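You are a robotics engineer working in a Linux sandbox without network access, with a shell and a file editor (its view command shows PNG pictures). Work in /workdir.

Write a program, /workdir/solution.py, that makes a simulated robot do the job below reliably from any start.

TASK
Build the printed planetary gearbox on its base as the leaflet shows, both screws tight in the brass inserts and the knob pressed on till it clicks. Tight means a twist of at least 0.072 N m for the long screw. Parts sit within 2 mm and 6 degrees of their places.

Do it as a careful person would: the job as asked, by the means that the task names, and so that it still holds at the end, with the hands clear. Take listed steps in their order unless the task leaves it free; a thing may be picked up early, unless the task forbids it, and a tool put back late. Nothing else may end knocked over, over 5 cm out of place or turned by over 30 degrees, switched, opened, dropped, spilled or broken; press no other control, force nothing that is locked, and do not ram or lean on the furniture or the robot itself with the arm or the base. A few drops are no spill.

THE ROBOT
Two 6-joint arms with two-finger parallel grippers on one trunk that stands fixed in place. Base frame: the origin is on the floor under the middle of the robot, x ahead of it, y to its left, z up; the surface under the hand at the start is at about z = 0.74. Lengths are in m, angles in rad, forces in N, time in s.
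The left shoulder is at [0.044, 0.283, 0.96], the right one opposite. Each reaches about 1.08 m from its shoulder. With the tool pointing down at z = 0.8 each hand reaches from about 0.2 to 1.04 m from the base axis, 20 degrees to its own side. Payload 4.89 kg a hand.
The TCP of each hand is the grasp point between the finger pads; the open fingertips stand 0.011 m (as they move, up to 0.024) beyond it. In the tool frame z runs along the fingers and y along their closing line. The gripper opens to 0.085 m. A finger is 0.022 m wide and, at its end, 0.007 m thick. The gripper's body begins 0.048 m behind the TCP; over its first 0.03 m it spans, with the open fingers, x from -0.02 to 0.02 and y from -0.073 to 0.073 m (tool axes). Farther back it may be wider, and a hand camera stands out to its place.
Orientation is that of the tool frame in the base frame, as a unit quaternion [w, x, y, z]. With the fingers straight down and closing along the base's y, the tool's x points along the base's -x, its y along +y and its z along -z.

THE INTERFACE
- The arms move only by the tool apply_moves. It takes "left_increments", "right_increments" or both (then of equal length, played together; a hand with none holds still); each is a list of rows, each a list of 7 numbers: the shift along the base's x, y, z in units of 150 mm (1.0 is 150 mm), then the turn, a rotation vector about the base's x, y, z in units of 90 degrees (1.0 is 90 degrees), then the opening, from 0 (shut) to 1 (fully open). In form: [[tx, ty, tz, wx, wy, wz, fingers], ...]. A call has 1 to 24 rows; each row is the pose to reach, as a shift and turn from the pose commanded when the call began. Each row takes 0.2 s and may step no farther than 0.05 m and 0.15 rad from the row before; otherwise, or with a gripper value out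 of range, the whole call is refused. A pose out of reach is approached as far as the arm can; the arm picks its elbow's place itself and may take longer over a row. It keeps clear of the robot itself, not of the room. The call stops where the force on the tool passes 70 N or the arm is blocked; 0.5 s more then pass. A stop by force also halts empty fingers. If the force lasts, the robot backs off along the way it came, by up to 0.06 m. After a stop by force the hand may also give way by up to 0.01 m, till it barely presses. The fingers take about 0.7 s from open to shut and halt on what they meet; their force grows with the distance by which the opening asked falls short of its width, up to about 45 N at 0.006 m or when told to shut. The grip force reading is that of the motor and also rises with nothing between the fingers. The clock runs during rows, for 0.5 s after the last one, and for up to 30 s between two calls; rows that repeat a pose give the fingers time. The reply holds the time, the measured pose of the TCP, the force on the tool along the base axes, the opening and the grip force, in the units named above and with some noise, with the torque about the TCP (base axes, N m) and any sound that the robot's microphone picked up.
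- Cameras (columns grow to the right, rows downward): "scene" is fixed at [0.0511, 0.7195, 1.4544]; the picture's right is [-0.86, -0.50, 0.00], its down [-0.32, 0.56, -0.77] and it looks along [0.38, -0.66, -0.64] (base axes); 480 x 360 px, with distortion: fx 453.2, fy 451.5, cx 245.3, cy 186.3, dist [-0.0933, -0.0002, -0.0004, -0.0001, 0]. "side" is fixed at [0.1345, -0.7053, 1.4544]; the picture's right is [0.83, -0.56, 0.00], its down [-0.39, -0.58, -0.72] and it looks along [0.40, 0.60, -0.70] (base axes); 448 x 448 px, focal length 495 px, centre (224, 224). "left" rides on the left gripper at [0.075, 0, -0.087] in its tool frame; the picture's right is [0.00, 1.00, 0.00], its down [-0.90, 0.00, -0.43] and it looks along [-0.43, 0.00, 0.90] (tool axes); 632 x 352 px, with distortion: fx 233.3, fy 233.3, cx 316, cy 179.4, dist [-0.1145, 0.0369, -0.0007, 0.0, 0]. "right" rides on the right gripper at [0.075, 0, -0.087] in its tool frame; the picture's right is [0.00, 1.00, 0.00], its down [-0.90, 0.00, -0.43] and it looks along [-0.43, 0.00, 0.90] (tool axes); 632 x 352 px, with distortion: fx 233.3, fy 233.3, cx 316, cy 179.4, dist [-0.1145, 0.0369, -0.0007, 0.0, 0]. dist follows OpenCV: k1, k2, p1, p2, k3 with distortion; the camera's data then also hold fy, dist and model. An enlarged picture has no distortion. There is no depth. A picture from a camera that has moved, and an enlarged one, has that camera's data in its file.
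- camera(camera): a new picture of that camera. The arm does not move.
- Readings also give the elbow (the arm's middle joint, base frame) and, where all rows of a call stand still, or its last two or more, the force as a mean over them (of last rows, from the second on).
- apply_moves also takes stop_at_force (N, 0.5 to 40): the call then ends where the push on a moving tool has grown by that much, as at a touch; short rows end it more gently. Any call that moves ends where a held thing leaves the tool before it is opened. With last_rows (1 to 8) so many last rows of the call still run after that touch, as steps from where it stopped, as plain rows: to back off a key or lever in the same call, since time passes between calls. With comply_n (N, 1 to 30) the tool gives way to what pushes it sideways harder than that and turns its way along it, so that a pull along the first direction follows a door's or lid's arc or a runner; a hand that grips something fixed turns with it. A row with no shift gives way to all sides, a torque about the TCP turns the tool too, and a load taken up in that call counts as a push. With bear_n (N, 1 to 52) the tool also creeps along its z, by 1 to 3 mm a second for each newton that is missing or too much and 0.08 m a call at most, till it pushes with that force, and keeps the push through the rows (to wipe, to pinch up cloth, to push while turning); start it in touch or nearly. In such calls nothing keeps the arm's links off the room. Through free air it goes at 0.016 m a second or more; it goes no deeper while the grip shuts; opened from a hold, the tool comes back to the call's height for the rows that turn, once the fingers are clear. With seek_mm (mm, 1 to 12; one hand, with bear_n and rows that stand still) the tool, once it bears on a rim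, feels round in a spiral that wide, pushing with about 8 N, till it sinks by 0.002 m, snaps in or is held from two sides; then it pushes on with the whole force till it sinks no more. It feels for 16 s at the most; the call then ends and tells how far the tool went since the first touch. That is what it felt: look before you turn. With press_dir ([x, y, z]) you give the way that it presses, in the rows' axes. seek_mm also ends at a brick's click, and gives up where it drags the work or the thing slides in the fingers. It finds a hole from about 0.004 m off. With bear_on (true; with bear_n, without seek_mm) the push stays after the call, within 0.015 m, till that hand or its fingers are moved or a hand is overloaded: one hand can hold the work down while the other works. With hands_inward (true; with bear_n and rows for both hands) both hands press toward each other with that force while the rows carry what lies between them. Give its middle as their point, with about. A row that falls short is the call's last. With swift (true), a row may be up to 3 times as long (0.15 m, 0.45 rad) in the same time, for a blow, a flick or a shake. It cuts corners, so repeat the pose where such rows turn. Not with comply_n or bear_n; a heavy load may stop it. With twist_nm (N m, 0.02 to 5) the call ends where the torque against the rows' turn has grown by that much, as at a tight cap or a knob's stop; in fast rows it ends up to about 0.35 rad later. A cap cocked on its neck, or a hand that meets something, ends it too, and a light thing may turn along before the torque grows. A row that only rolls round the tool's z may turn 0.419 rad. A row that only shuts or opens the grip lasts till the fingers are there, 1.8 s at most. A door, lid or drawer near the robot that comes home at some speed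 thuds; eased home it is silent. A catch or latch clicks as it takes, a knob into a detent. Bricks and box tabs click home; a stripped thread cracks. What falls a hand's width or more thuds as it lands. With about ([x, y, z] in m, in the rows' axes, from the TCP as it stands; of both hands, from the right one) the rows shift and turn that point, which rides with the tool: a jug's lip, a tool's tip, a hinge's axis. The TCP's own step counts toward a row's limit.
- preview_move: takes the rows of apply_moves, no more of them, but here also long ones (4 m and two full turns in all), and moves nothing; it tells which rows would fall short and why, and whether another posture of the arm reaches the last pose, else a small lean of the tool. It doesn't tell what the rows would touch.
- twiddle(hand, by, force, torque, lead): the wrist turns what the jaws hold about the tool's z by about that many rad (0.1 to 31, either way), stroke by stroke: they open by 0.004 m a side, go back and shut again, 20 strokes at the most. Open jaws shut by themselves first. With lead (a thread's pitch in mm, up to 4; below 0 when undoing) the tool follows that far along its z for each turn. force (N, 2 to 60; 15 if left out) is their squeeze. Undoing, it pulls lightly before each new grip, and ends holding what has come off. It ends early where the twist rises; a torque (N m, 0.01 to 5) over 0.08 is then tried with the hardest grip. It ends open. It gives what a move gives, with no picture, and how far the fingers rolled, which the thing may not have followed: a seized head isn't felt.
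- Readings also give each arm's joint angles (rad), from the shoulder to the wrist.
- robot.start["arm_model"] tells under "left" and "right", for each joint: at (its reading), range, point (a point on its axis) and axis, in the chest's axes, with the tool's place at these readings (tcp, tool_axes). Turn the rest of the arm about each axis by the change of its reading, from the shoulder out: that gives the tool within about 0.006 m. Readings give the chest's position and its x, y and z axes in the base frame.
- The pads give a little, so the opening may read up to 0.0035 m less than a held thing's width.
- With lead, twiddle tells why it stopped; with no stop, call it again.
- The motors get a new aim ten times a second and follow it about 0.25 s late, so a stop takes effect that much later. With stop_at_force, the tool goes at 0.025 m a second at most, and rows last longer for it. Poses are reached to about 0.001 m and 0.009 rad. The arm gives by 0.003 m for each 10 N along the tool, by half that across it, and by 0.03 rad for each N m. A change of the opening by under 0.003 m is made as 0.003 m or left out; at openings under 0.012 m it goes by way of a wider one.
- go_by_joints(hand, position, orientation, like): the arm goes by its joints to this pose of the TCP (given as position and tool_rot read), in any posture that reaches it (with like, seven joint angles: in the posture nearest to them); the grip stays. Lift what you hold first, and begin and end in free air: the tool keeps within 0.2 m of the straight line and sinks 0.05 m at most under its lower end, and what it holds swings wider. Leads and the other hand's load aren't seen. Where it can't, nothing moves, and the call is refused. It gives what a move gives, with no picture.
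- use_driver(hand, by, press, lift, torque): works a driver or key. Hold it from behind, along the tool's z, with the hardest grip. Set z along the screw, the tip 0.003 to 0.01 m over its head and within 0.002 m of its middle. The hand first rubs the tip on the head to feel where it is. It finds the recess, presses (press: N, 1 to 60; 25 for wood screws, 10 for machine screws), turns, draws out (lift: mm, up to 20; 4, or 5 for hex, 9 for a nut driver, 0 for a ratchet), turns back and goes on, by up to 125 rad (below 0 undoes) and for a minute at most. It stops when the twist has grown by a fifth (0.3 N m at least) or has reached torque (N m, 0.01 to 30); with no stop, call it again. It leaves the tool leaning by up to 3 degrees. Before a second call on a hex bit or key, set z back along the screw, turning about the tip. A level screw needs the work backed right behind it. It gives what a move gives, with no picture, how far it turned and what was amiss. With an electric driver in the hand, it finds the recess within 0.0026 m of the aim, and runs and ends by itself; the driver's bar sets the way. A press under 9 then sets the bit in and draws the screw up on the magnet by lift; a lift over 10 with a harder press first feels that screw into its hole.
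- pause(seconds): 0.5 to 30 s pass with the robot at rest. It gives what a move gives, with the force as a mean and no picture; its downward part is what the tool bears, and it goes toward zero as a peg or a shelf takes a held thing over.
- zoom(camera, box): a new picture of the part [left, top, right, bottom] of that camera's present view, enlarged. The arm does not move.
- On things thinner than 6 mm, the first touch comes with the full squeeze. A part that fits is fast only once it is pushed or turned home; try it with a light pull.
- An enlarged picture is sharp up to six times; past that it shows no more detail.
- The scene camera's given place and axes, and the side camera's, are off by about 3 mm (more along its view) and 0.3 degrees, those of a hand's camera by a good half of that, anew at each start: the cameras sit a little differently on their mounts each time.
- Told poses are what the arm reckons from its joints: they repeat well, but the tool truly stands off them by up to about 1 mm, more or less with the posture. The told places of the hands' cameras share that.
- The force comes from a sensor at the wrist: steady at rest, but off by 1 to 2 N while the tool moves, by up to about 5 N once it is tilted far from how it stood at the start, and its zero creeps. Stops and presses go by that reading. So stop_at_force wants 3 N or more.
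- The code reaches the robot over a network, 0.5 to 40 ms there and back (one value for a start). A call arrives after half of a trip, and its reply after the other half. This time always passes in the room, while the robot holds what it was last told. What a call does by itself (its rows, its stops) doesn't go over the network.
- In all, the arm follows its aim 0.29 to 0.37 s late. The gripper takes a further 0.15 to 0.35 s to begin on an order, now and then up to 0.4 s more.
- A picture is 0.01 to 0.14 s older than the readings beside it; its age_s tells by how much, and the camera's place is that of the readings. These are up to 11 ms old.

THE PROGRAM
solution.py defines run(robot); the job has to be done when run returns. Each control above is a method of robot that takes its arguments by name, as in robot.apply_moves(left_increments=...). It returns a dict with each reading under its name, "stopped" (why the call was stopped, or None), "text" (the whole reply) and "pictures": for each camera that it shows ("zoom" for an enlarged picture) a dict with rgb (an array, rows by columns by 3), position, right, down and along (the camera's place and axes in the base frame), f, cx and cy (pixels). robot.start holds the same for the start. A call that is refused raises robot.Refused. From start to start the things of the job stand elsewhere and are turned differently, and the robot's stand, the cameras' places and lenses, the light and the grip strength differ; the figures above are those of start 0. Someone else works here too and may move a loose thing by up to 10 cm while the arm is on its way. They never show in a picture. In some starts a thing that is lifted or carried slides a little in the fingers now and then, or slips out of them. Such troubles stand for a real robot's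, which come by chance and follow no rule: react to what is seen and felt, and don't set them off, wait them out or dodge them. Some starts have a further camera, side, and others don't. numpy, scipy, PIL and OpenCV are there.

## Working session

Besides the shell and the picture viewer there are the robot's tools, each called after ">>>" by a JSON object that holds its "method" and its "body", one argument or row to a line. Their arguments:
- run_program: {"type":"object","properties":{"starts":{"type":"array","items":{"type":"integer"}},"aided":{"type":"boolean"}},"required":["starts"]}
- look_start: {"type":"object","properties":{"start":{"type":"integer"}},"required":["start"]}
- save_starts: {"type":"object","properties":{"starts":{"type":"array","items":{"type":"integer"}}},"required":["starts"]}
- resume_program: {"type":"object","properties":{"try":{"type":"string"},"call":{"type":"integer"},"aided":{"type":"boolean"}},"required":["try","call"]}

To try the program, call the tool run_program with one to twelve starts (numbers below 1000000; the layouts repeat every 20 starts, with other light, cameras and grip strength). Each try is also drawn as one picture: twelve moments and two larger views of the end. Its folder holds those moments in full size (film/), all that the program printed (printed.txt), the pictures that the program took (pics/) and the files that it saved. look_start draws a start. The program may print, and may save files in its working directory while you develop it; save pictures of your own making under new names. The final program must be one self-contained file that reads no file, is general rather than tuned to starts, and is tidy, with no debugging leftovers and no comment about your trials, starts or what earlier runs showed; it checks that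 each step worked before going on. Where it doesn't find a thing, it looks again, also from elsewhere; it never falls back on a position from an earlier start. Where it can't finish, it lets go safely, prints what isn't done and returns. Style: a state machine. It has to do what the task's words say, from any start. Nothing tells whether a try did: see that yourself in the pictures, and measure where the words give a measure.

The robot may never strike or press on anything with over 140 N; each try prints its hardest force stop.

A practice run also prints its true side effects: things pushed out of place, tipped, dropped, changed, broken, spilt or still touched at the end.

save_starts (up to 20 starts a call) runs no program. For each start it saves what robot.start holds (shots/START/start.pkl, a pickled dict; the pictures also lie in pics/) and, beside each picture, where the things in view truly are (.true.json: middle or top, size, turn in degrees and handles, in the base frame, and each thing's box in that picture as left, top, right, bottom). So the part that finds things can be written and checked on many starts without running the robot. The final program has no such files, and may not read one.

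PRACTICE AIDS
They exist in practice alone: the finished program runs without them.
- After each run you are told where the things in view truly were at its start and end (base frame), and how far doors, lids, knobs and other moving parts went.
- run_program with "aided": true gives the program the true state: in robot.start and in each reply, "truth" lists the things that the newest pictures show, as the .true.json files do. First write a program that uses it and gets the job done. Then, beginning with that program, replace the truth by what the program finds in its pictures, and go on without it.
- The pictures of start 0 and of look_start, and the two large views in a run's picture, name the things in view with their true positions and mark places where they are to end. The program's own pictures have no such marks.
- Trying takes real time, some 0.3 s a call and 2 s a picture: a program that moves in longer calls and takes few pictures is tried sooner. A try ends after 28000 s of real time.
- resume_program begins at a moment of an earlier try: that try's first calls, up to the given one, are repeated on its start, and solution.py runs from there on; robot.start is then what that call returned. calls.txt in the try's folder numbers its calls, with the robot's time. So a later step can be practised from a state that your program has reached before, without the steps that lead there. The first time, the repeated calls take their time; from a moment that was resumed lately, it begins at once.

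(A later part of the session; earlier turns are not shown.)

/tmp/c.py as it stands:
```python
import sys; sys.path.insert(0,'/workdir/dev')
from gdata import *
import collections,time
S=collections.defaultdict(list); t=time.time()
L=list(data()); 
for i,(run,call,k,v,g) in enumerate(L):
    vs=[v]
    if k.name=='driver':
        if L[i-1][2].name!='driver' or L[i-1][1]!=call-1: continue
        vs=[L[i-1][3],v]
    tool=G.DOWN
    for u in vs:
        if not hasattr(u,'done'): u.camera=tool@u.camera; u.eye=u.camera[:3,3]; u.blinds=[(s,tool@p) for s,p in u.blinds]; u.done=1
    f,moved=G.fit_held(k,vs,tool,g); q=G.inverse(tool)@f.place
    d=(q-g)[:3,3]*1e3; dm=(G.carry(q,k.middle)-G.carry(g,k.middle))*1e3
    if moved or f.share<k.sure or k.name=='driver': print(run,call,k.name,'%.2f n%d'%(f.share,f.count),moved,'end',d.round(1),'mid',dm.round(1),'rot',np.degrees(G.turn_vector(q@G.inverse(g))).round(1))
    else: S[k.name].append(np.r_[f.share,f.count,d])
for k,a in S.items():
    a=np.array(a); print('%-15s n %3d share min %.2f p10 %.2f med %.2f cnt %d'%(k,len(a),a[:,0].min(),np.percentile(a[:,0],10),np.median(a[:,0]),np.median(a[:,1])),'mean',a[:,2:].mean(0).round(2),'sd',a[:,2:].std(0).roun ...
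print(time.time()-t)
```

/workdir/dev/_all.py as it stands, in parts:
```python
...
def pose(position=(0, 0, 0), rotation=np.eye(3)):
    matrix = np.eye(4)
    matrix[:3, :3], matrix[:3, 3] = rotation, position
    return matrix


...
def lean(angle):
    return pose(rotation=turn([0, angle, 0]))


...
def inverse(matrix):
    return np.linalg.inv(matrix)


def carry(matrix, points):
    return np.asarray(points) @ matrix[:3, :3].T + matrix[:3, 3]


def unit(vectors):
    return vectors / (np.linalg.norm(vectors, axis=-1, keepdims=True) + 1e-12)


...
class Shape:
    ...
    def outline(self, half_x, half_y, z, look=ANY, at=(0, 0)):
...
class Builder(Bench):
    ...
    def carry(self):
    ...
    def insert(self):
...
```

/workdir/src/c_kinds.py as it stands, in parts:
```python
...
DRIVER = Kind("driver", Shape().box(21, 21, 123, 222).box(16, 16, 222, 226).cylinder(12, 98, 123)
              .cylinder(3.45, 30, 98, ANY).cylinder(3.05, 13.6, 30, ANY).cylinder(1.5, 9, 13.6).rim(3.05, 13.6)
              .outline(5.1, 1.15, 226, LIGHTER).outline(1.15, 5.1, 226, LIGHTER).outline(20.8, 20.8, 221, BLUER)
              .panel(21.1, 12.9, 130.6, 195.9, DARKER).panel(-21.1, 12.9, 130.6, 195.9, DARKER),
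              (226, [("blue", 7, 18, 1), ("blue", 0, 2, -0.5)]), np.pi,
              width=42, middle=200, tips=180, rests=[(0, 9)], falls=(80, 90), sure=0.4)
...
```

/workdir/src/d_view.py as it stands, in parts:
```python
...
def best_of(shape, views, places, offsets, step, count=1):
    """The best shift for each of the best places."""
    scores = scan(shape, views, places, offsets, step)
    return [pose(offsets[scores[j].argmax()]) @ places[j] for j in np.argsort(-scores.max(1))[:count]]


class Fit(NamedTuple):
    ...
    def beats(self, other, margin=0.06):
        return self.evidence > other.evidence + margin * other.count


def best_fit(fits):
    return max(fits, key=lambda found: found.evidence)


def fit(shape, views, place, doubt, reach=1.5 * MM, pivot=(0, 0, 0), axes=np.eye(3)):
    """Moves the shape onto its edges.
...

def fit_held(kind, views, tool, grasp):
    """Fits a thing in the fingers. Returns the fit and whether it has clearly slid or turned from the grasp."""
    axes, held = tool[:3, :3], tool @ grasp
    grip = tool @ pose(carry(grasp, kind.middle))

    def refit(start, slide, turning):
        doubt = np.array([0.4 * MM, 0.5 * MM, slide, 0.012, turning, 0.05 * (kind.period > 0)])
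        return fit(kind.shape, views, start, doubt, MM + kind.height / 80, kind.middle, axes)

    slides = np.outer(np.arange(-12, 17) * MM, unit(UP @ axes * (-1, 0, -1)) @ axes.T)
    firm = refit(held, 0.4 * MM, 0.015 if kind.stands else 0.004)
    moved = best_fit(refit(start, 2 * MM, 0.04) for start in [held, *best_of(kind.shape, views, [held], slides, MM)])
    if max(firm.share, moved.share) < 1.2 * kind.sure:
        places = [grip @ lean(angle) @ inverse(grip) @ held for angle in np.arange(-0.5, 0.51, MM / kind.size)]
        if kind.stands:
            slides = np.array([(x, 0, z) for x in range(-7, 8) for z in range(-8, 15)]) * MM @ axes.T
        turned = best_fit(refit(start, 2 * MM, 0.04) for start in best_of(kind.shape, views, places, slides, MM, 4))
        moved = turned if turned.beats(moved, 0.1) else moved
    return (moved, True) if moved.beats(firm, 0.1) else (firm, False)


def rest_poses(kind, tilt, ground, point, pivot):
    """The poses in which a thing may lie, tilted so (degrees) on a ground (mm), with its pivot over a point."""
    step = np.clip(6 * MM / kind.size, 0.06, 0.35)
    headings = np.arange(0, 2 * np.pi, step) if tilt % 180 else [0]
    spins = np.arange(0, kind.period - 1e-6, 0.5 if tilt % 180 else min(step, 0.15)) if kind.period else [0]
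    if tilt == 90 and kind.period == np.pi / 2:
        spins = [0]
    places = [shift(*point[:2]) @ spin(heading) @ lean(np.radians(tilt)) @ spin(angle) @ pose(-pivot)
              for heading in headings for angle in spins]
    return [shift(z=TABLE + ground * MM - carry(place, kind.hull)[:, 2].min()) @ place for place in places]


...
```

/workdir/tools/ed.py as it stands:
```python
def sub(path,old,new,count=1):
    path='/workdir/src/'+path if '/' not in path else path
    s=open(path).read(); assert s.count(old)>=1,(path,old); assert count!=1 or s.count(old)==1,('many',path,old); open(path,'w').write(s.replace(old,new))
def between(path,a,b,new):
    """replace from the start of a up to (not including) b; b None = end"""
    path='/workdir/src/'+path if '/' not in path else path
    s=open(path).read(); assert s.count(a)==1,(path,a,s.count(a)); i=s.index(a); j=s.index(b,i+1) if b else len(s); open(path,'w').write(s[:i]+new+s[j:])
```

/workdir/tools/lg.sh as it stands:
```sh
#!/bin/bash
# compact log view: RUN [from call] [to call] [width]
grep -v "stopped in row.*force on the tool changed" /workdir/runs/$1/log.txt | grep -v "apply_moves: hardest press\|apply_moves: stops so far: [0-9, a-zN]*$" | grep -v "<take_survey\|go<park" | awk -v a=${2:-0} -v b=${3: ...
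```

View /workdir/v/a.jpg

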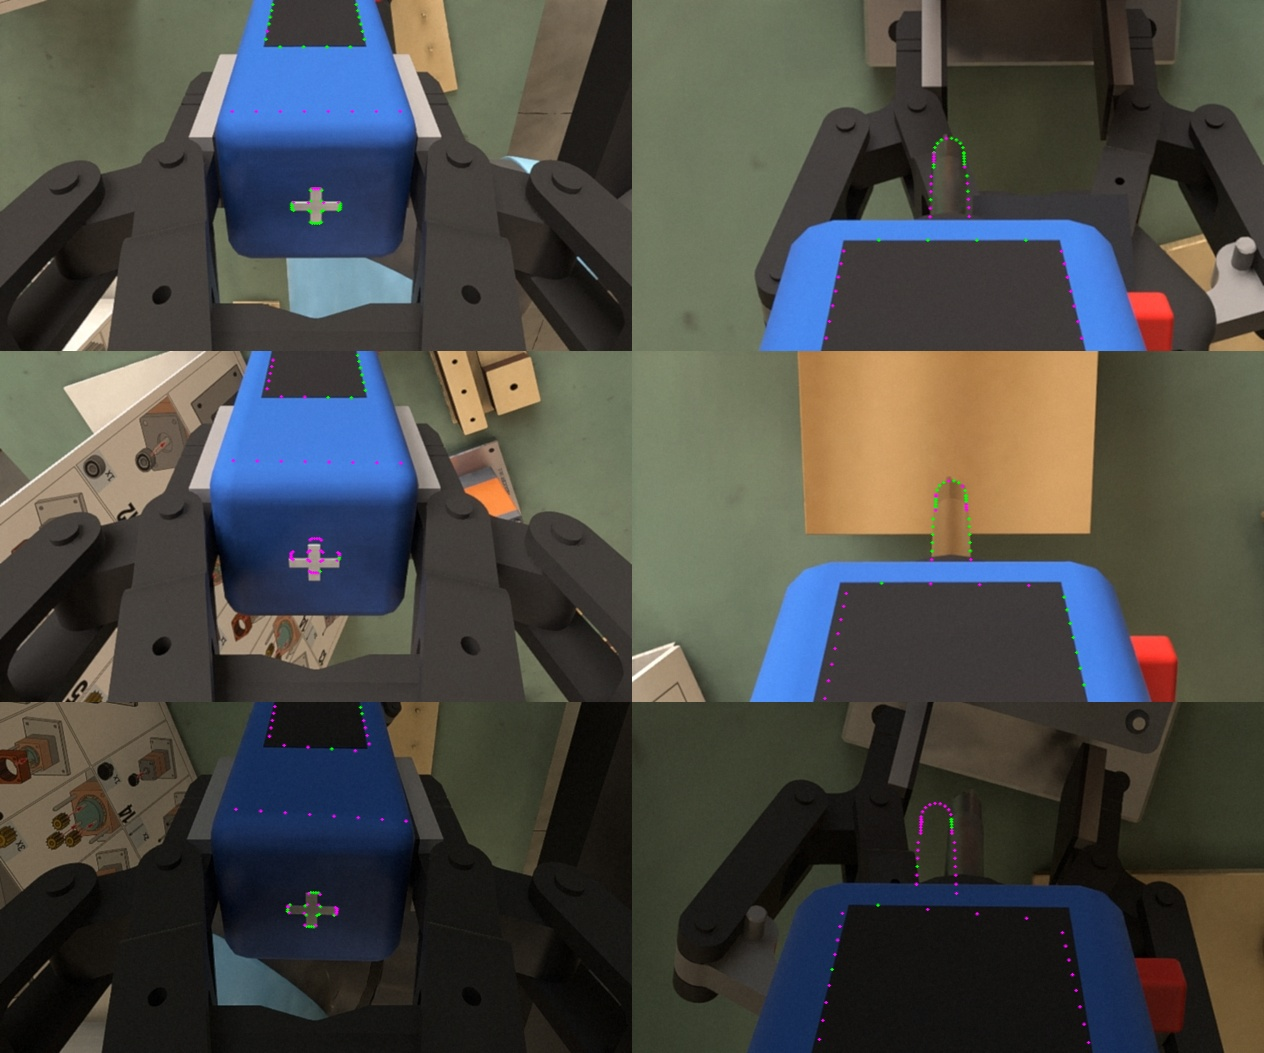

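```bash
cd /workdir; python3 - <<'E'
import sys; sys.path.insert(0,'tools')
from ed import *
between('d_view.py','def fit_held','def rest_poses','''def fit_held(kind, views, tool, grasp):
    """Fits a thing in the fingers. Returns the fit and whether it has clearly slid or turned from the grasp.

    One camera cannot tell how far away a thin thing is, so such a thing is taken to slide only downward.
    """
    axes, held, is_thin = tool[:3, :3], tool @ grasp, kind.width < 10 * MM
    grip, yaw = tool @ pose(carry(grasp, kind.middle)), 0.015 if kind is DRIVER else 0.05 * (kind.period > 0)

    def refit(start, across, along, turning):
        doubt = np.array([across * MM, 0.5 * MM, along * MM, 0.012, turning, yaw])
        return fit(kind.shape, views, start, doubt, MM + kind.height / 70, kind.middle, axes)

    def loosely(starts):
        return best_fit(refit(start, 0.4 if is_thin else 1.5, 2, 0.04) for start in starts)

    firm = refit(held, 0.4, 0.4, 0.015 if kind.stands else 0.004)
    slides = np.outer(np.arange(-12, 17) * MM, unit(UP @ axes * (-1, 0, -1)) @ axes.T)
    moved = loosely([held, *best_of(kind.shape, views, [held], slides, MM)])
    if max(firm.share, moved.share) < 1.2 * kind.sure:
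        angles = np.arange(-25, 26) * min(MM / kind.size, 0.025)
        places = [grip @ lean(angle) @ inverse(grip) @ held for angle in angles]
        if not is_thin:
            slides = np.array([(x, 0, z) for x in range(-7, 8) for z in range(-8, 15)]) * MM @ axes.T
        turned = loosely(best_of(kind.shape, views, places, slides, MM, 4))
        moved = turned if turned.beats(moved, 0.1) else moved
    return (moved, True) if moved.beats(firm, 0.1) else (firm, False)


''')
sub('c_kinds.py','.outline(20.8, 20.8, 221, BLUER)\n','\n')
sub('c_kinds.py','''.outline(5.1, 1.15, 226, LIGHTER).outline(1.15, 5.1, 226, LIGHTER)
''','''.outline(5.1, 1.15, 226, LIGHTER).outline(1.15, 5.1, 226, LIGHTER).outline(20.8, 20.8, 221, BLUER)
''')
E
python3 /tmp/c.py | grep -v "True end \[-0.5\|48 3\|51 1"; cat dev/t_survey.py; cat dev/truth.py | head -40
```

```text
018_start0 153 dowel 0.86 n29 True end [-0.  -0.  -1.1] mid [-0.1  0.1 -1.1] rot [0.1 0.  0. ]
018_start2 446 screw 0.75 n96 True end [-0.8 -0.  -0.1] mid [ 0.   0.  -0.1] rot [ 0.  -0.7  0. ]
020_start20 63 dowel 0.82 n29 True end [ 0.1 -0.  -1.3] mid [-0.   0.  -1.3] rot [ 0.1  0.1 -0. ]
020_start8 405 ring 0.91 n170 True end [-0.  -0.   9.7] mid [0.2 0.1 9.7] rot [ 0.6 -0.7 -0.2]
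022_start40 245 middle carrier 0.76 n78 True end [1.1 0.3 1. ] mid [1.1 0.5 1.1] rot [-0.   0.5 -0.8]
022_start40 297 middle carrier 0.92 n63 True end [1.1 0.5 0.3] mid [1.5 0.5 0.7] rot [-0.   1.6 -0. ]
022_start41 90 output carrier 0.37 n174 True end [0.8 0.4 1.8] mid [-0.3  0.4  1.8] rot [-0.   3.2 -1.7]
022_start41 92 output carrier 0.61 n177 True end [0.2 0.3 2.1] mid [-0.4  0.7  2.1] rot [1.1 1.9 0.3]
022_start41 183 dowel 0.72 n36 True end [-0.   0.8  2.6] mid [-0.   0.7  2.6] rot [-0. -0.  0.]
022_start41 185 dowel 0.79 n36 True end [-0.1  0.7  2.6] mid [-0.   0.7  2.6] rot [-0.  -0.1 -0. ]
022_start41 203 dowel 0.65 n38 True end [-0.4  0.9  1.5] mid [-0.   0.7  1.5] rot [-0.1 -0.3  0. ]
022_start42 536 screw 0.69 n96 True end [-0.3 -0.4  1.7] mid [0.1 0.2 1.7] rot [ 0.6 -0.4 -0. ]
022_start42 538 screw 0.57 n96 True end [-0.4 -0.1  1.7] mid [0.1 0.3 1.7] rot [ 0.3 -0.4  0. ]
022_start42 553 screw 0.44 n96 True end [0.  0.3 3.1] mid [0.  0.2 3.1] rot [-0.1  0.  -0. ]
022_start42 598 screw 0.56 n96 True end [-0.6  0.7  1.3] mid [-0.   0.3  1.3] rot [-0.4 -0.6  0. ]
022_start44 196 dowel 0.87 n31 True end [-0.3  0.4  0.3] mid [-0.   0.3  0.3] rot [-0.  -0.2 -0. ]
022_start44 349 sun gear 0.74 n27 True end [-0.   0.2 -0.9] mid [ 0.   0.3 -0.9] rot [ 0.1 -0.1 -0. ]
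022_start44 351 sun gear 0.85 n27 True end [ 0.   0.3 -0.9] mid [ 0.1  0.3 -0.9] rot [-0. -0.  0.]
022_start44 502 driver 0.61 n106 False end [-0.2 -0.5  0. ] mid [-0.   0.5  0. ] rot [ 0.3 -0.1  0.4]
022_start44 511 driver 0.78 n110 True end [ 0.  -0.5 -0.7] mid [ 1.   0.5 -0.7] rot [ 0.3 -0.3  0.7]
022_start44 520 driver 0.34 n108 True end [-6.5  0.4 -2.3] mid [ 0.2 -0.2 -2.2] rot [-0.2 -1.9  1. ]
022_start45 221 middle carrier 0.65 n182 True end [-2.4 -0.6 -0. ] mid [-0.1 -0.5  0.1] rot [ 0.5 -8.1  0.4]
022_start45 343 planet 0.05 n46 False end [-0.   0.1 -0. ] mid [-0.1  0.1 -0. ] rot [0. 0. 0.]
022_start45 346 planet 0.10 n46 False end [0.1 0.1 0.1] mid [0.1 0.1 0.1] rot [ 0.  -0.1 -0. ]
022_start45 349 planet 0.12 n46 False end [0.1 0.1 0.1] mid [0.1 0.1 0.1] rot [ 0.  -0.1 -0. ]
022_start45 379 planet 0.43 n50 False end [ 0.1 -0.4  0. ] mid [ 0.1 -0.4  0. ] rot [-0.1 -0.  -0. ]
022_start45 571 driver 0.62 n108 False end [ 0.2 -1.8 -0.2] mid [ 0.1 -0.4 -0.2] rot [ 0.4  0.  -0.3]
022_start45 580 driver 0.57 n108 False end [ 0.1 -1.7 -0.3] mid [ 0.1 -0.4 -0.3] rot [0.4 0.  0. ]
022_start45 590 driver 0.57 n108 False end [ 0.2 -1.1 -0.3] mid [ 0.1 -0.4 -0.3] rot [0.2 0.  0.2]
022_start45 601 driver 0.62 n108 True end [ 2.9  0.1 -3.7] mid [ 2.7 -0.5 -3.7] rot [-0.2  0.  -0.1]
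022_start48 70 bearing 0.94 n154 True end [-0.3 -0.1 -0.8] mid [ 0.1 -0.1 -0.7] rot [ 0.4 -4.7 -0. ]
022_start48 221 planet 0.48 n46 False end [ 0.3 -0.2  0.1] mid [ 0.3 -0.2  0.1] rot [-0.  -0.2 -0. ]
022_start48 283 dowel 0.73 n29 True end [-0.2  0.1  0.6] mid [ 0.  -0.1  0.6] rot [-0.2 -0.2 -0. ]
022_start48 285 dowel 0.89 n28 True end [-0.2  0.1  0.6] mid [ 0.  -0.1  0.6] rot [-0.2 -0.2 -0. ]
bearing         n  45 share min 0.89 p10 0.93 med 0.97 cnt 156 mean [ 0.03  0.07 -0.05] sd [0.16 0.3  0.15]
output carrier  n  26 share min 0.56 p10 0.69 med 0.76 cnt 175 mean [-0.08  0.03  0.03] sd [0.16 0.25 0.18]
planet          n 112 share min 0.57 p10 0.71 med 0.79 cnt 46 mean [ 0.07  0.06 -0.  ] sd [0.14 0.27 0.12]
dowel           n  39 share min 0.47 p10 0.70 med 0.77 cnt 29 mean [-0.2   0.05  0.01] sd [0.16 0.24 0.1 ]
ring            n  36 share min 0.81 p10 0.83 med 0.88 cnt 170 mean [0.05 0.04 0.04] sd [0.15 0.21 0.09]
middle carrier  n  26 share min 0.55 p10 0.60 med 0.71 cnt 173 mean [-0.04 -0.08  0.05] sd [0.15 0.35 0.11]
sun gear        n   6 share min 0.57 p10 0.61 med 0.71 cnt 27 mean [-0.11  0.04 -0.02] sd [0.08 0.22 0.04]
cover           n  10 share min 0.85 p10 0.86 med 0.90 cnt 162 mean [-0.03  0.02 -0.09] sd [0.1  0.28 0.11]
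screw           n  16 share min 0.35 p10 0.56 med 0.63 cnt 94 mean [-0.06  0.14  0.02] sd [0.18 0.16 0.13]
knob            n   2 share min 0.64 p10 0.64 med 0.65 cnt 68 mean [ 0.03 -0.01 -0.05] sd [0.04 0.01 0.07]
34.6902642250061
import sys,time; sys.path.insert(0,'/workdir/dev')
from dv import *
from gearbox import *
from truth import things
KK={'base':(BASE,1,'base'),'bearing':(BEARING,2,'bearing'),'oc':(OUTPUT_CARRIER,1,'output'),'mc':(MIDDLE_CARRIER,1,'middle'),'planet':(PLANET,6,'planet'),'ring':(RING,2,'ring'),'sun':(SUN,1,'sun'),'cover':(COVER,1,'cover'),'knob':(KNOB,1,'knob'),'rack':(RACK,1,'rack'),'driver':(DRIVER,1,'driver')}
names=sys.argv[2].split(',') if len(sys.argv)>2 else list(KK)
dirs=sorted(glob.glob(sys.argv[1]))
SS=[(d,Survey([load(f) for f in sorted(glob.glob(d+'/pics/*_zoom.png'))[:8]])) for d in dirs]
ims=[];lab=[]
for n in names:
    K,cnt,tn=KK[n]; out=[]; t0=time.time()
    for d,S in SS:
        s=int(d.split('start')[-1])
        F=S.find(K,cnt); T=np.array([t['centre'] for t in things(s) if tn in t['name']]).reshape(-1,3)
        o=[]
        for p,q in F[:cnt]:
            c=carry(p,UP*K.height/2); e=np.linalg.norm(T[:,:2]-c[:2],axis=1).min()*1e3 if len(T) else -1
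            o.append('%2.0f'%(q*100)+('' if e<5 else '!%.0f'%e)+('t%.0f'%np.degrees(tilt_of(p)) if tilt_of(p)>0.05 else ''))
        out.append('%d:'%s+' '.join(o)+'/%2.0f'%(F[cnt][1]*100 if len(F)>cnt else 0))
        if F:
            p=F[min(cnt,len(F))-1][0]; ims.append(overlay(S.nearest(carry(p,UP*K.height))[0],K.shape,p,crop=140,k=3))
        else: ims.append(np.zeros((140,140,3),np.uint8))
        lab.append(s)
    print(n,'%.1fs'%((time.time()-t0)/len(SS)),' | '.join(out))
mont(ims,'v/o.png',min(len(SS),10),labels=lab)
import pickle,json,glob,numpy as np
def things(s):
    T={}
    for f in sorted(glob.glob(f'/workdir/shots/{s%20}/pics/*.true.json')):
        for t in json.load(open(f))['things']:
            if 'centre' in t: T[tuple(t['centre'])]=t
    return list(T.values())
```

```bash
cd /workdir; for r in 40 41 42 43 44 45 48 51; do awk -v r=$r '/^==/ {st=$0} (st ~ /^== (insert|press|check) \[the bearing/) && /STOP|bear<|check  / && !/apply_moves/ {print r, substr(st,4,5), $0}' runs/022_start$r/log.txt | sed 's/  */ /g; s/yaw [-0-9.]* //' | cut -c1-120; done | head -70
```

```text
40 inser go<insert #57 l [ 395.20 -2.00 794.00] tilt 0.2 err -0.2 0.5 4.8 F 0.7 -0.5 0.7 w 22.0 STOP
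40 press go<press #61 l [ 395.70 -2.30 797.40] tilt 0.2 err 0.1 0.1 4.9 F 0.1 -0.1 0.7 w 12.7 STOP
40 press bear<press #62 l [ 395.70 -2.40 797.30] tilt 0.1 err 0.1 -0.0 -0.1 F -2.9 2.1 13.9 w 12.7 
40 check check #65 [ 395.62 -2.30 766.26] tilt 0.0 share 1.00 moved 0.04 0.07 0.26
41 inser go<insert #69 r [ 390.40 -69.20 796.10] tilt 0.3 err -0.2 0.5 7.3 F 0.7 -0.2 0.5 w 21.6 STOP
41 inser go<insert #71 r [ 390.60 -69.50 794.20] tilt 0.3 err 0.0 0.2 5.4 F 0.1 0.6 1.1 w 21.6 STOP
41 press go<press #75 r [ 390.30 -68.70 797.20] tilt 0.3 err 0.2 0.6 4.7 F 0.1 0.0 0.6 w 12.1 STOP
41 press bear<press #76 r [ 390.30 -68.70 797.20] tilt 0.4 err 0.2 0.6 0.0 F -1.4 -0.5 14.2 w 12.1 
41 check check #79 [ 390.08 -69.37 766.31] tilt 0.1 share 1.00 moved -0.02 -0.02 0.28
42 inser go<insert #79 r [ 434.20 -63.30 793.40] tilt 0.0 err 0.1 -0.1 4.6 F 0.3 -0.4 0.7 w 21.9 STOP
42 press go<press #83 r [ 434.00 -63.40 796.80] tilt 0.0 err 0.4 0.2 4.3 F -0.1 -0.2 0.8 w 12.9 STOP
42 press bear<press #84 r [ 434.00 -63.30 796.70] tilt 0.0 err 0.4 0.3 -0.1 F -2.7 -2.0 14.3 w 12.9 
42 check check #87 [ 433.58 -63.64 766.30] tilt 0.1 share 1.00 moved -0.06 0.01 0.30
42 inser go<insert #516 l [ 432.70 -63.10 852.40] tilt 0.4 err -0.7 0.1 7.3 F 0.0 -0.5 0.8 w 21.9 STOP
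42 inser go<insert #518 l [ 432.60 -63.10 850.00] tilt 0.3 err -0.8 0.1 4.9 F -0.3 -1.3 0.9 w 21.9 STOP
42 press go<press #522 l [ 432.60 -62.50 853.00] tilt 0.4 err -0.3 0.3 4.5 F -0.8 -1.1 0.4 w 12.9 STOP
42 press bear<press #523 l [ 432.70 -62.60 853.00] tilt 0.5 err -0.2 0.2 0.0 F -2.8 0.7 13.8 w 12.9 
42 check check #526 [ 432.81 -63.46 822.33] tilt 0.3 share 0.98 moved -0.06 -0.71 0.34
43 inser go<insert #69 r [ 538.70 31.10 794.60] tilt 0.9 err 0.2 0.3 5.7 F 0.0 -0.4 1.4 w 22.1 STOP
43 press go<press #73 r [ 538.20 31.20 797.60] tilt 0.3 err -0.1 0.2 5.1 F -0.6 -0.3 0.9 w 12.9 STOP
43 press bear<press #74 r [ 538.20 31.40 797.50] tilt 0.3 err -0.1 0.4 -0.1 F -3.7 -2.4 14.0 w 12.9 
43 check check #77 [ 538.44 30.83 766.58] tilt 0.2 share 1.00 moved 0.15 -0.18 0.59
44 inser go<insert #57 l [ 411.10 -111.80 794.00] tilt 0.4 err -0.0 -0.3 5.0 F 0.5 -0.1 1.3 w 22.1 STOP
44 press go<press #61 l [ 411.50 -111.00 797.00] tilt 0.2 err 0.4 0.0 4.6 F 0.3 0.0 1.4 w 12.8 STOP
44 press bear<press #62 l [ 411.30 -111.50 796.80] tilt 0.0 err 0.2 -0.5 -0.2 F -2.9 2.4 14.2 w 13.2 
44 check check #65 [ 411.01 -111.18 765.86] tilt 0.1 share 1.00 moved -0.12 -0.16 -0.10
44 inser go<insert #395 r [ 412.00 -111.80 851.40] tilt 0.7 err 0.6 0.1 6.6 F 0.3 -0.4 2.0 w 22.1 STOP
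44 inser go<insert #397 r [ 412.00 -111.90 851.10] tilt 0.7 err 0.6 -0.0 6.3 F 0.0 0.0 1.3 w 22.1 STOP
44 press go<press #401 r [ 412.30 -112.10 856.30] tilt 0.2 err 1.3 -0.2 7.9 F -0.1 -0.5 1.8 w 12.0 STOP
44 press bear<press #402 r [ 412.30 -111.90 855.80] tilt 0.3 err 1.3 -0.0 -0.5 F -2.9 -2.8 13.1 w 12.4 
44 check check #405 [ 411.11 -111.76 825.12] tilt 0.9 share 0.62 moved 0.06 0.09 3.21
44 check check #407 [ 411.34 -111.71 824.90] tilt 2.2 share 0.68 moved 0.29 0.14 2.99
44 check check #409 [ 411.85 -111.52 825.15] tilt 6.1 share 0.97 moved 0.80 0.34 3.24
44 inser go<insert #433 r [ 412.10 -111.80 852.60] tilt 0.8 err 0.3 0.0 7.8 F 0.3 -0.4 1.1 w 22.1 STOP
44 inser go<insert #435 r [ 411.40 -111.60 851.40] tilt 0.8 err -0.4 0.2 6.6 F 0.1 -0.7 1.7 w 22.1 STOP
44 inser go<insert #437 r [ 411.70 -111.70 849.80] tilt 0.8 err -0.1 0.1 5.0 F 0.0 -1.2 2.0 w 22.1 STOP
44 press go<press #441 r [ 412.30 -110.90 852.90] tilt 0.4 err 0.4 0.4 4.4 F -0.8 -1.0 1.5 w 12.0 STOP
44 press bear<press #442 r [ 412.40 -110.70 852.70] tilt 0.5 err 0.5 0.6 -0.2 F -2.5 -2.3 13.4 w 12.0 
44 check check #445 [ 412.22 -111.49 822.88] tilt 0.3 share 0.97 moved 0.34 -0.15 0.91
45 inser go<insert #57 l [ 455.10 3.10 794.20] tilt 0.3 err 0.3 0.2 5.5 F 0.0 -0.1 0.4 w 21.9 STOP
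45 press go<press #61 l [ 455.10 2.70 797.00] tilt 0.3 err -0.0 -0.1 4.5 F -0.1 0.2 0.6 w 12.0 STOP
45 press bear<press #62 l [ 455.10 2.50 797.00] tilt 0.1 err -0.0 -0.3 0.0 F -3.1 2.6 14.3 w 12.0 
45 check check #65 [ 455.12 2.79 766.09] tilt 0.1 share 1.00 moved 0.00 -0.02 0.06
45 inser go<insert #470 r [ 455.10 4.70 870.00] tilt 1.4 err -0.0 -0.7 25.2 F 0.3 -0.4 -0.4 w 21.9 STOP
45 inser go<insert #472 r [ 454.40 4.30 851.90] tilt 1.4 err -0.7 -1.1 7.1 F 0.7 -0.4 -0.6 w 21.9 STOP
45 inser go<insert #474 r [ 454.70 4.80 851.00] tilt 1.4 err -0.4 -0.6 6.2 F 0.4 -0.1 0.8 w 21.9 STOP
45 press go<press #478 r [ 453.80 4.60 856.70] tilt 0.7 err -0.6 -0.3 8.3 F 0.2 -0.3 1.0 w 12.0 STOP
45 press bear<press #479 r [ 453.90 4.80 856.50] tilt 0.5 err -0.5 -0.1 -0.2 F -2.3 -2.0 13.6 w 12.3 
45 check check #482 [ 454.41 4.87 825.06] tilt 2.6 share 0.98 moved 0.04 -0.01 3.18
45 check check #484 [ 454.82 4.76 824.84] tilt 3.7 share 0.98 moved 0.45 -0.12 2.97
45 check check #486 [ 454.57 4.58 825.26] tilt 4.1 share 0.93 moved 0.20 -0.30 3.39
45 inser go<insert #509 r [ 456.10 5.20 851.80] tilt 3.8 err 0.2 -0.2 6.7 F 0.6 -0.2 0.6 w 21.9 STOP
45 inser go<insert #511 r [ 456.20 5.20 850.00] tilt 3.7 err 0.3 -0.2 4.9 F 0.7 0.1 0.8 w 21.9 STOP
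45 press go<press #515 r [ 454.60 4.50 852.80] tilt 0.2 err 0.4 -0.0 4.4 F 0.4 -0.1 1.3 w 12.9 STOP
45 press bear<press #516 r [ 454.60 4.70 852.70] tilt 0.3 err 0.4 0.2 -0.1 F -2.1 -2.5 13.7 w 12.9 
45 check check #519 [ 454.34 4.90 822.59] tilt 0.3 share 0.96 moved 0.13 0.38 0.72
48 inser go<insert #58 l [ 449.90 -8.00 794.40] tilt 0.2 err -0.1 -0.4 8.6 F -0.2 -0.2 1.0 w 22.0 STOP
48 inser go<insert #60 l [ 449.40 -7.60 794.40] tilt 0.2 err -0.6 0.0 8.6 F 0.3 -0.3 0.4 w 22.0 STOP
48 inser go<insert #62 l [ 450.00 -7.60 794.50] tilt 0.5 err -0.0 0.0 8.7 F 0.2 -0.4 1.4 w 22.0 STOP
48 inser bear<insert #63 l [ 449.40 -9.30 794.20] tilt 0.0 err -0.6 -1.7 -0.3 F -0.7 -0.7 8.2 w 22.0 
48 inser go<insert #65 l [ 448.30 -9.80 794.20] tilt 0.3 err -1.7 -2.2 8.4 F 1.1 -0.5 1.4 w 22.0 STOP
48 inser go<insert #67 l [ 449.50 -7.70 794.40] tilt 0.6 err -0.5 -0.1 8.6 F 0.2 -0.4 1.4 w 22.0 STOP
48 inser go<insert #74 l [ 451.00 -8.50 795.10] tilt 4.8 err -0.5 -0.4 9.5 F 0.2 -0.6 1.5 w 22.0 STOP
48 inser go<insert #76 l [ 450.60 -8.40 795.10] tilt 4.8 err -0.9 -0.3 9.5 F 0.2 0.1 0.7 w 22.0 STOP
48 inser go<insert #78 l [ 450.80 -8.00 795.10] tilt 4.8 err -0.7 0.1 9.5 F 0.7 0.3 1.2 w 22.0 STOP
48 inser bear<insert #79 l [ 449.10 -9.30 795.20] tilt 4.4 err -2.4 -1.2 0.1 F 0.1 -0.1 8.0 w 22.0 
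48 inser go<insert #81 l [ 447.80 -8.40 795.40] tilt 4.9 err -3.7 -0.3 9.8 F 1.3 -0.6 1.2 w 22.0 STOP
48 inser go<insert #83 l [ 451.90 -8.60 795.10] tilt 4.2 err 0.4 -0.5 9.5 F 0.0 -0.3 1.0 w 22.0 STOP
48 inser go<insert #90 l [ 450.50 -8.60 795.40] tilt 4.7 err 0.1 -0.6 7.1 F 0.4 0.2 0.8 w 22.0 STOP
48 inser go<insert #92 l [ 450.90 -8.10 795.30] tilt 4.7 err 0.5 -0.1 7.0 F 0.4 0.2 1.3 w 22.0 STOP
```

```bash
cd /workdir; tools/lg.sh 022_start40 297 336 210 | grep -v rummage | tail -22; tools/lg.sh 022_start51 324 332 210 | tail -8; tools/lg.sh 022_start51 390 396 210 | tail -5; grep -h -B1 "slipped out" runs/022_start4[124]/log.txt | cut -c1-150
```

```text
 #300 apply_moves: the right wrist leant on something, up to 75 N | | stopped in row 8 (right hand): the arm was blocked (hand on something outside); the commanded pose is now the measured one
 go<travel #300 r [518.30 -16.80 1065.40] yaw -29.2 tilt 93.2 err -3.1 -2.5 22.9 F 0.7 2.8 0.9 w 39.6 STOP
the middle carrier: the hand did not get to its place
== recover [the middle carrier] call 300 t=698
 go<rise #301 r [518.30 -16.80 1065.40] yaw -29.2 tilt 93.2 err -3.1 -2.5 0.0 F 1.0 2.9 -0.3 w 39.6 
== carry [the middle carrier] call 301 t=700
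== set_down [the middle carrier] call 301 t=700
 #302 apply_moves: the right wrist leant on something, up to 42 N | 
 #303 apply_moves: the right wrist leant on something, up to 82 N | | stopped in row 8 (right hand): the arm was blocked (hand on something outside); the commanded pose is now the measured one
 go<set_down #303 r [519.10 -16.90 1044.70] yaw -27.7 tilt 91.6 err -2.3 -2.6 294.2 F 0.9 2.9 0.3 w 39.6 STOP
 #304 apply_moves: the right wrist leant on something, up to 11 N | heard: thud | 
 set_fingers<let_go #304 r [518.90 -17.10 1044.30] yaw -27.7 tilt 91.6 err -2.5 -2.8 -0.4 F 0.5 2.9 0.7 w 45.2 
 #305 apply_moves: the right wrist leant on something, up to 6 N | 
 go<rise #305 r [519.70 -17.60 1073.40] yaw -27.7 tilt 91.6 err -1.7 -3.3 -1.3 F 0.8 2.9 -0.1 w 45.2 
== search [the middle carrier] call 305 t=708
 inspect #312 [515.51 -3.16 746.67] yaw -77.7 tilt 47.9 share 0.02 moved 10.85 1.87 -13.33
 go<rise #313 r [510.50 -12.70 1120.10] yaw -51.4 tilt 0.1 err -0.4 0.2 0.1 F -1.0 0.8 -0.5 w 85.2 
the middle carrier: the hand did not get to its place
== recover [the middle carrier] call 331 t=810
 go<recover #332 r [632.70 173.30 1048.50] yaw -0.2 tilt 0.5 err -0.1 0.6 -0.1 F -0.0 0.8 -0.7 w 85.2 
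== choose [the middle carrier] call 332 t=812
== search [the middle carrier] call 332 t=812
 plan right [400.82 -55.17 819.95] yaw 0.0 tilt 6.6 part [398.27 -55.26 737.18] yaw 0.0 tilt 0.5
== pick [dowel 2] call 324 t=688
 measure_part #328 [393.55 -52.34 737.31] yaw -0.0 tilt 0.6 share 0.19 moved -4.72 2.91 0.12
dowel 2: it is not where it was
== recover [dowel 2] call 328 t=704
 go<recover #329 r [386.60 -55.40 933.50] yaw 0.0 tilt 6.5 err -0.9 -0.3 -0.7 F 0.2 -0.3 -0.2 w 13.6 
== choose [dowel 2] call 329 t=706
== search [dowel 2] call 329 t=706
== recover [dowel 2] call 392 t=863
 set_fingers<recover #393 r [406.00 -51.60 820.00] yaw -27.3 tilt 7.0 err -0.5 0.2 0.5 F 0.1 -0.1 -0.2 w 13.9 
 go<recover #394 r [411.00 -53.70 859.60] yaw -27.3 tilt 7.0 err 0.1 0.4 0.4 F -0.4 -0.3 -0.5 w 13.9 
== choose [dowel 2] call 394 t=867
== search [dowel 2] call 394 t=867
      go<travel            #128 r [ 387.60   20.80  863.60] yaw   36.7 tilt  0.5 err  27.5  71.9  -0.3 F   0.1   0.0  -0.5 w 0.0 STOP
planet 2 of stage 1: it slipped out of the fingers
--
      go<rise              #50 l [ 354.10   47.30  814.00] yaw  -15.1 tilt  0.1 err   0.1   0.3  -5.0 F   0.1   0.0  -0.4 w 18.3 STOP
the bearing in the base: it slipped out of the fingers
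--
      go<travel            #93 l [ 306.60  -25.90  863.70] yaw  -52.7 tilt  0.1 err -102.2  88.6  -0.2 F  -0.6   0.3   0.0 w 0.0 STOP
planet 1 of stage 1: it slipped out of the fingers
--
      go<travel            #545 r [ 440.10  -62.30 1060.10] yaw   89.8 tilt  1.3 err  -1.0  -0.1   0.3 F   0.3  -1.3  -1.9 w 44.1 STOP
the screws tightened and the driver back in its block: it slipped out of the fingers
```

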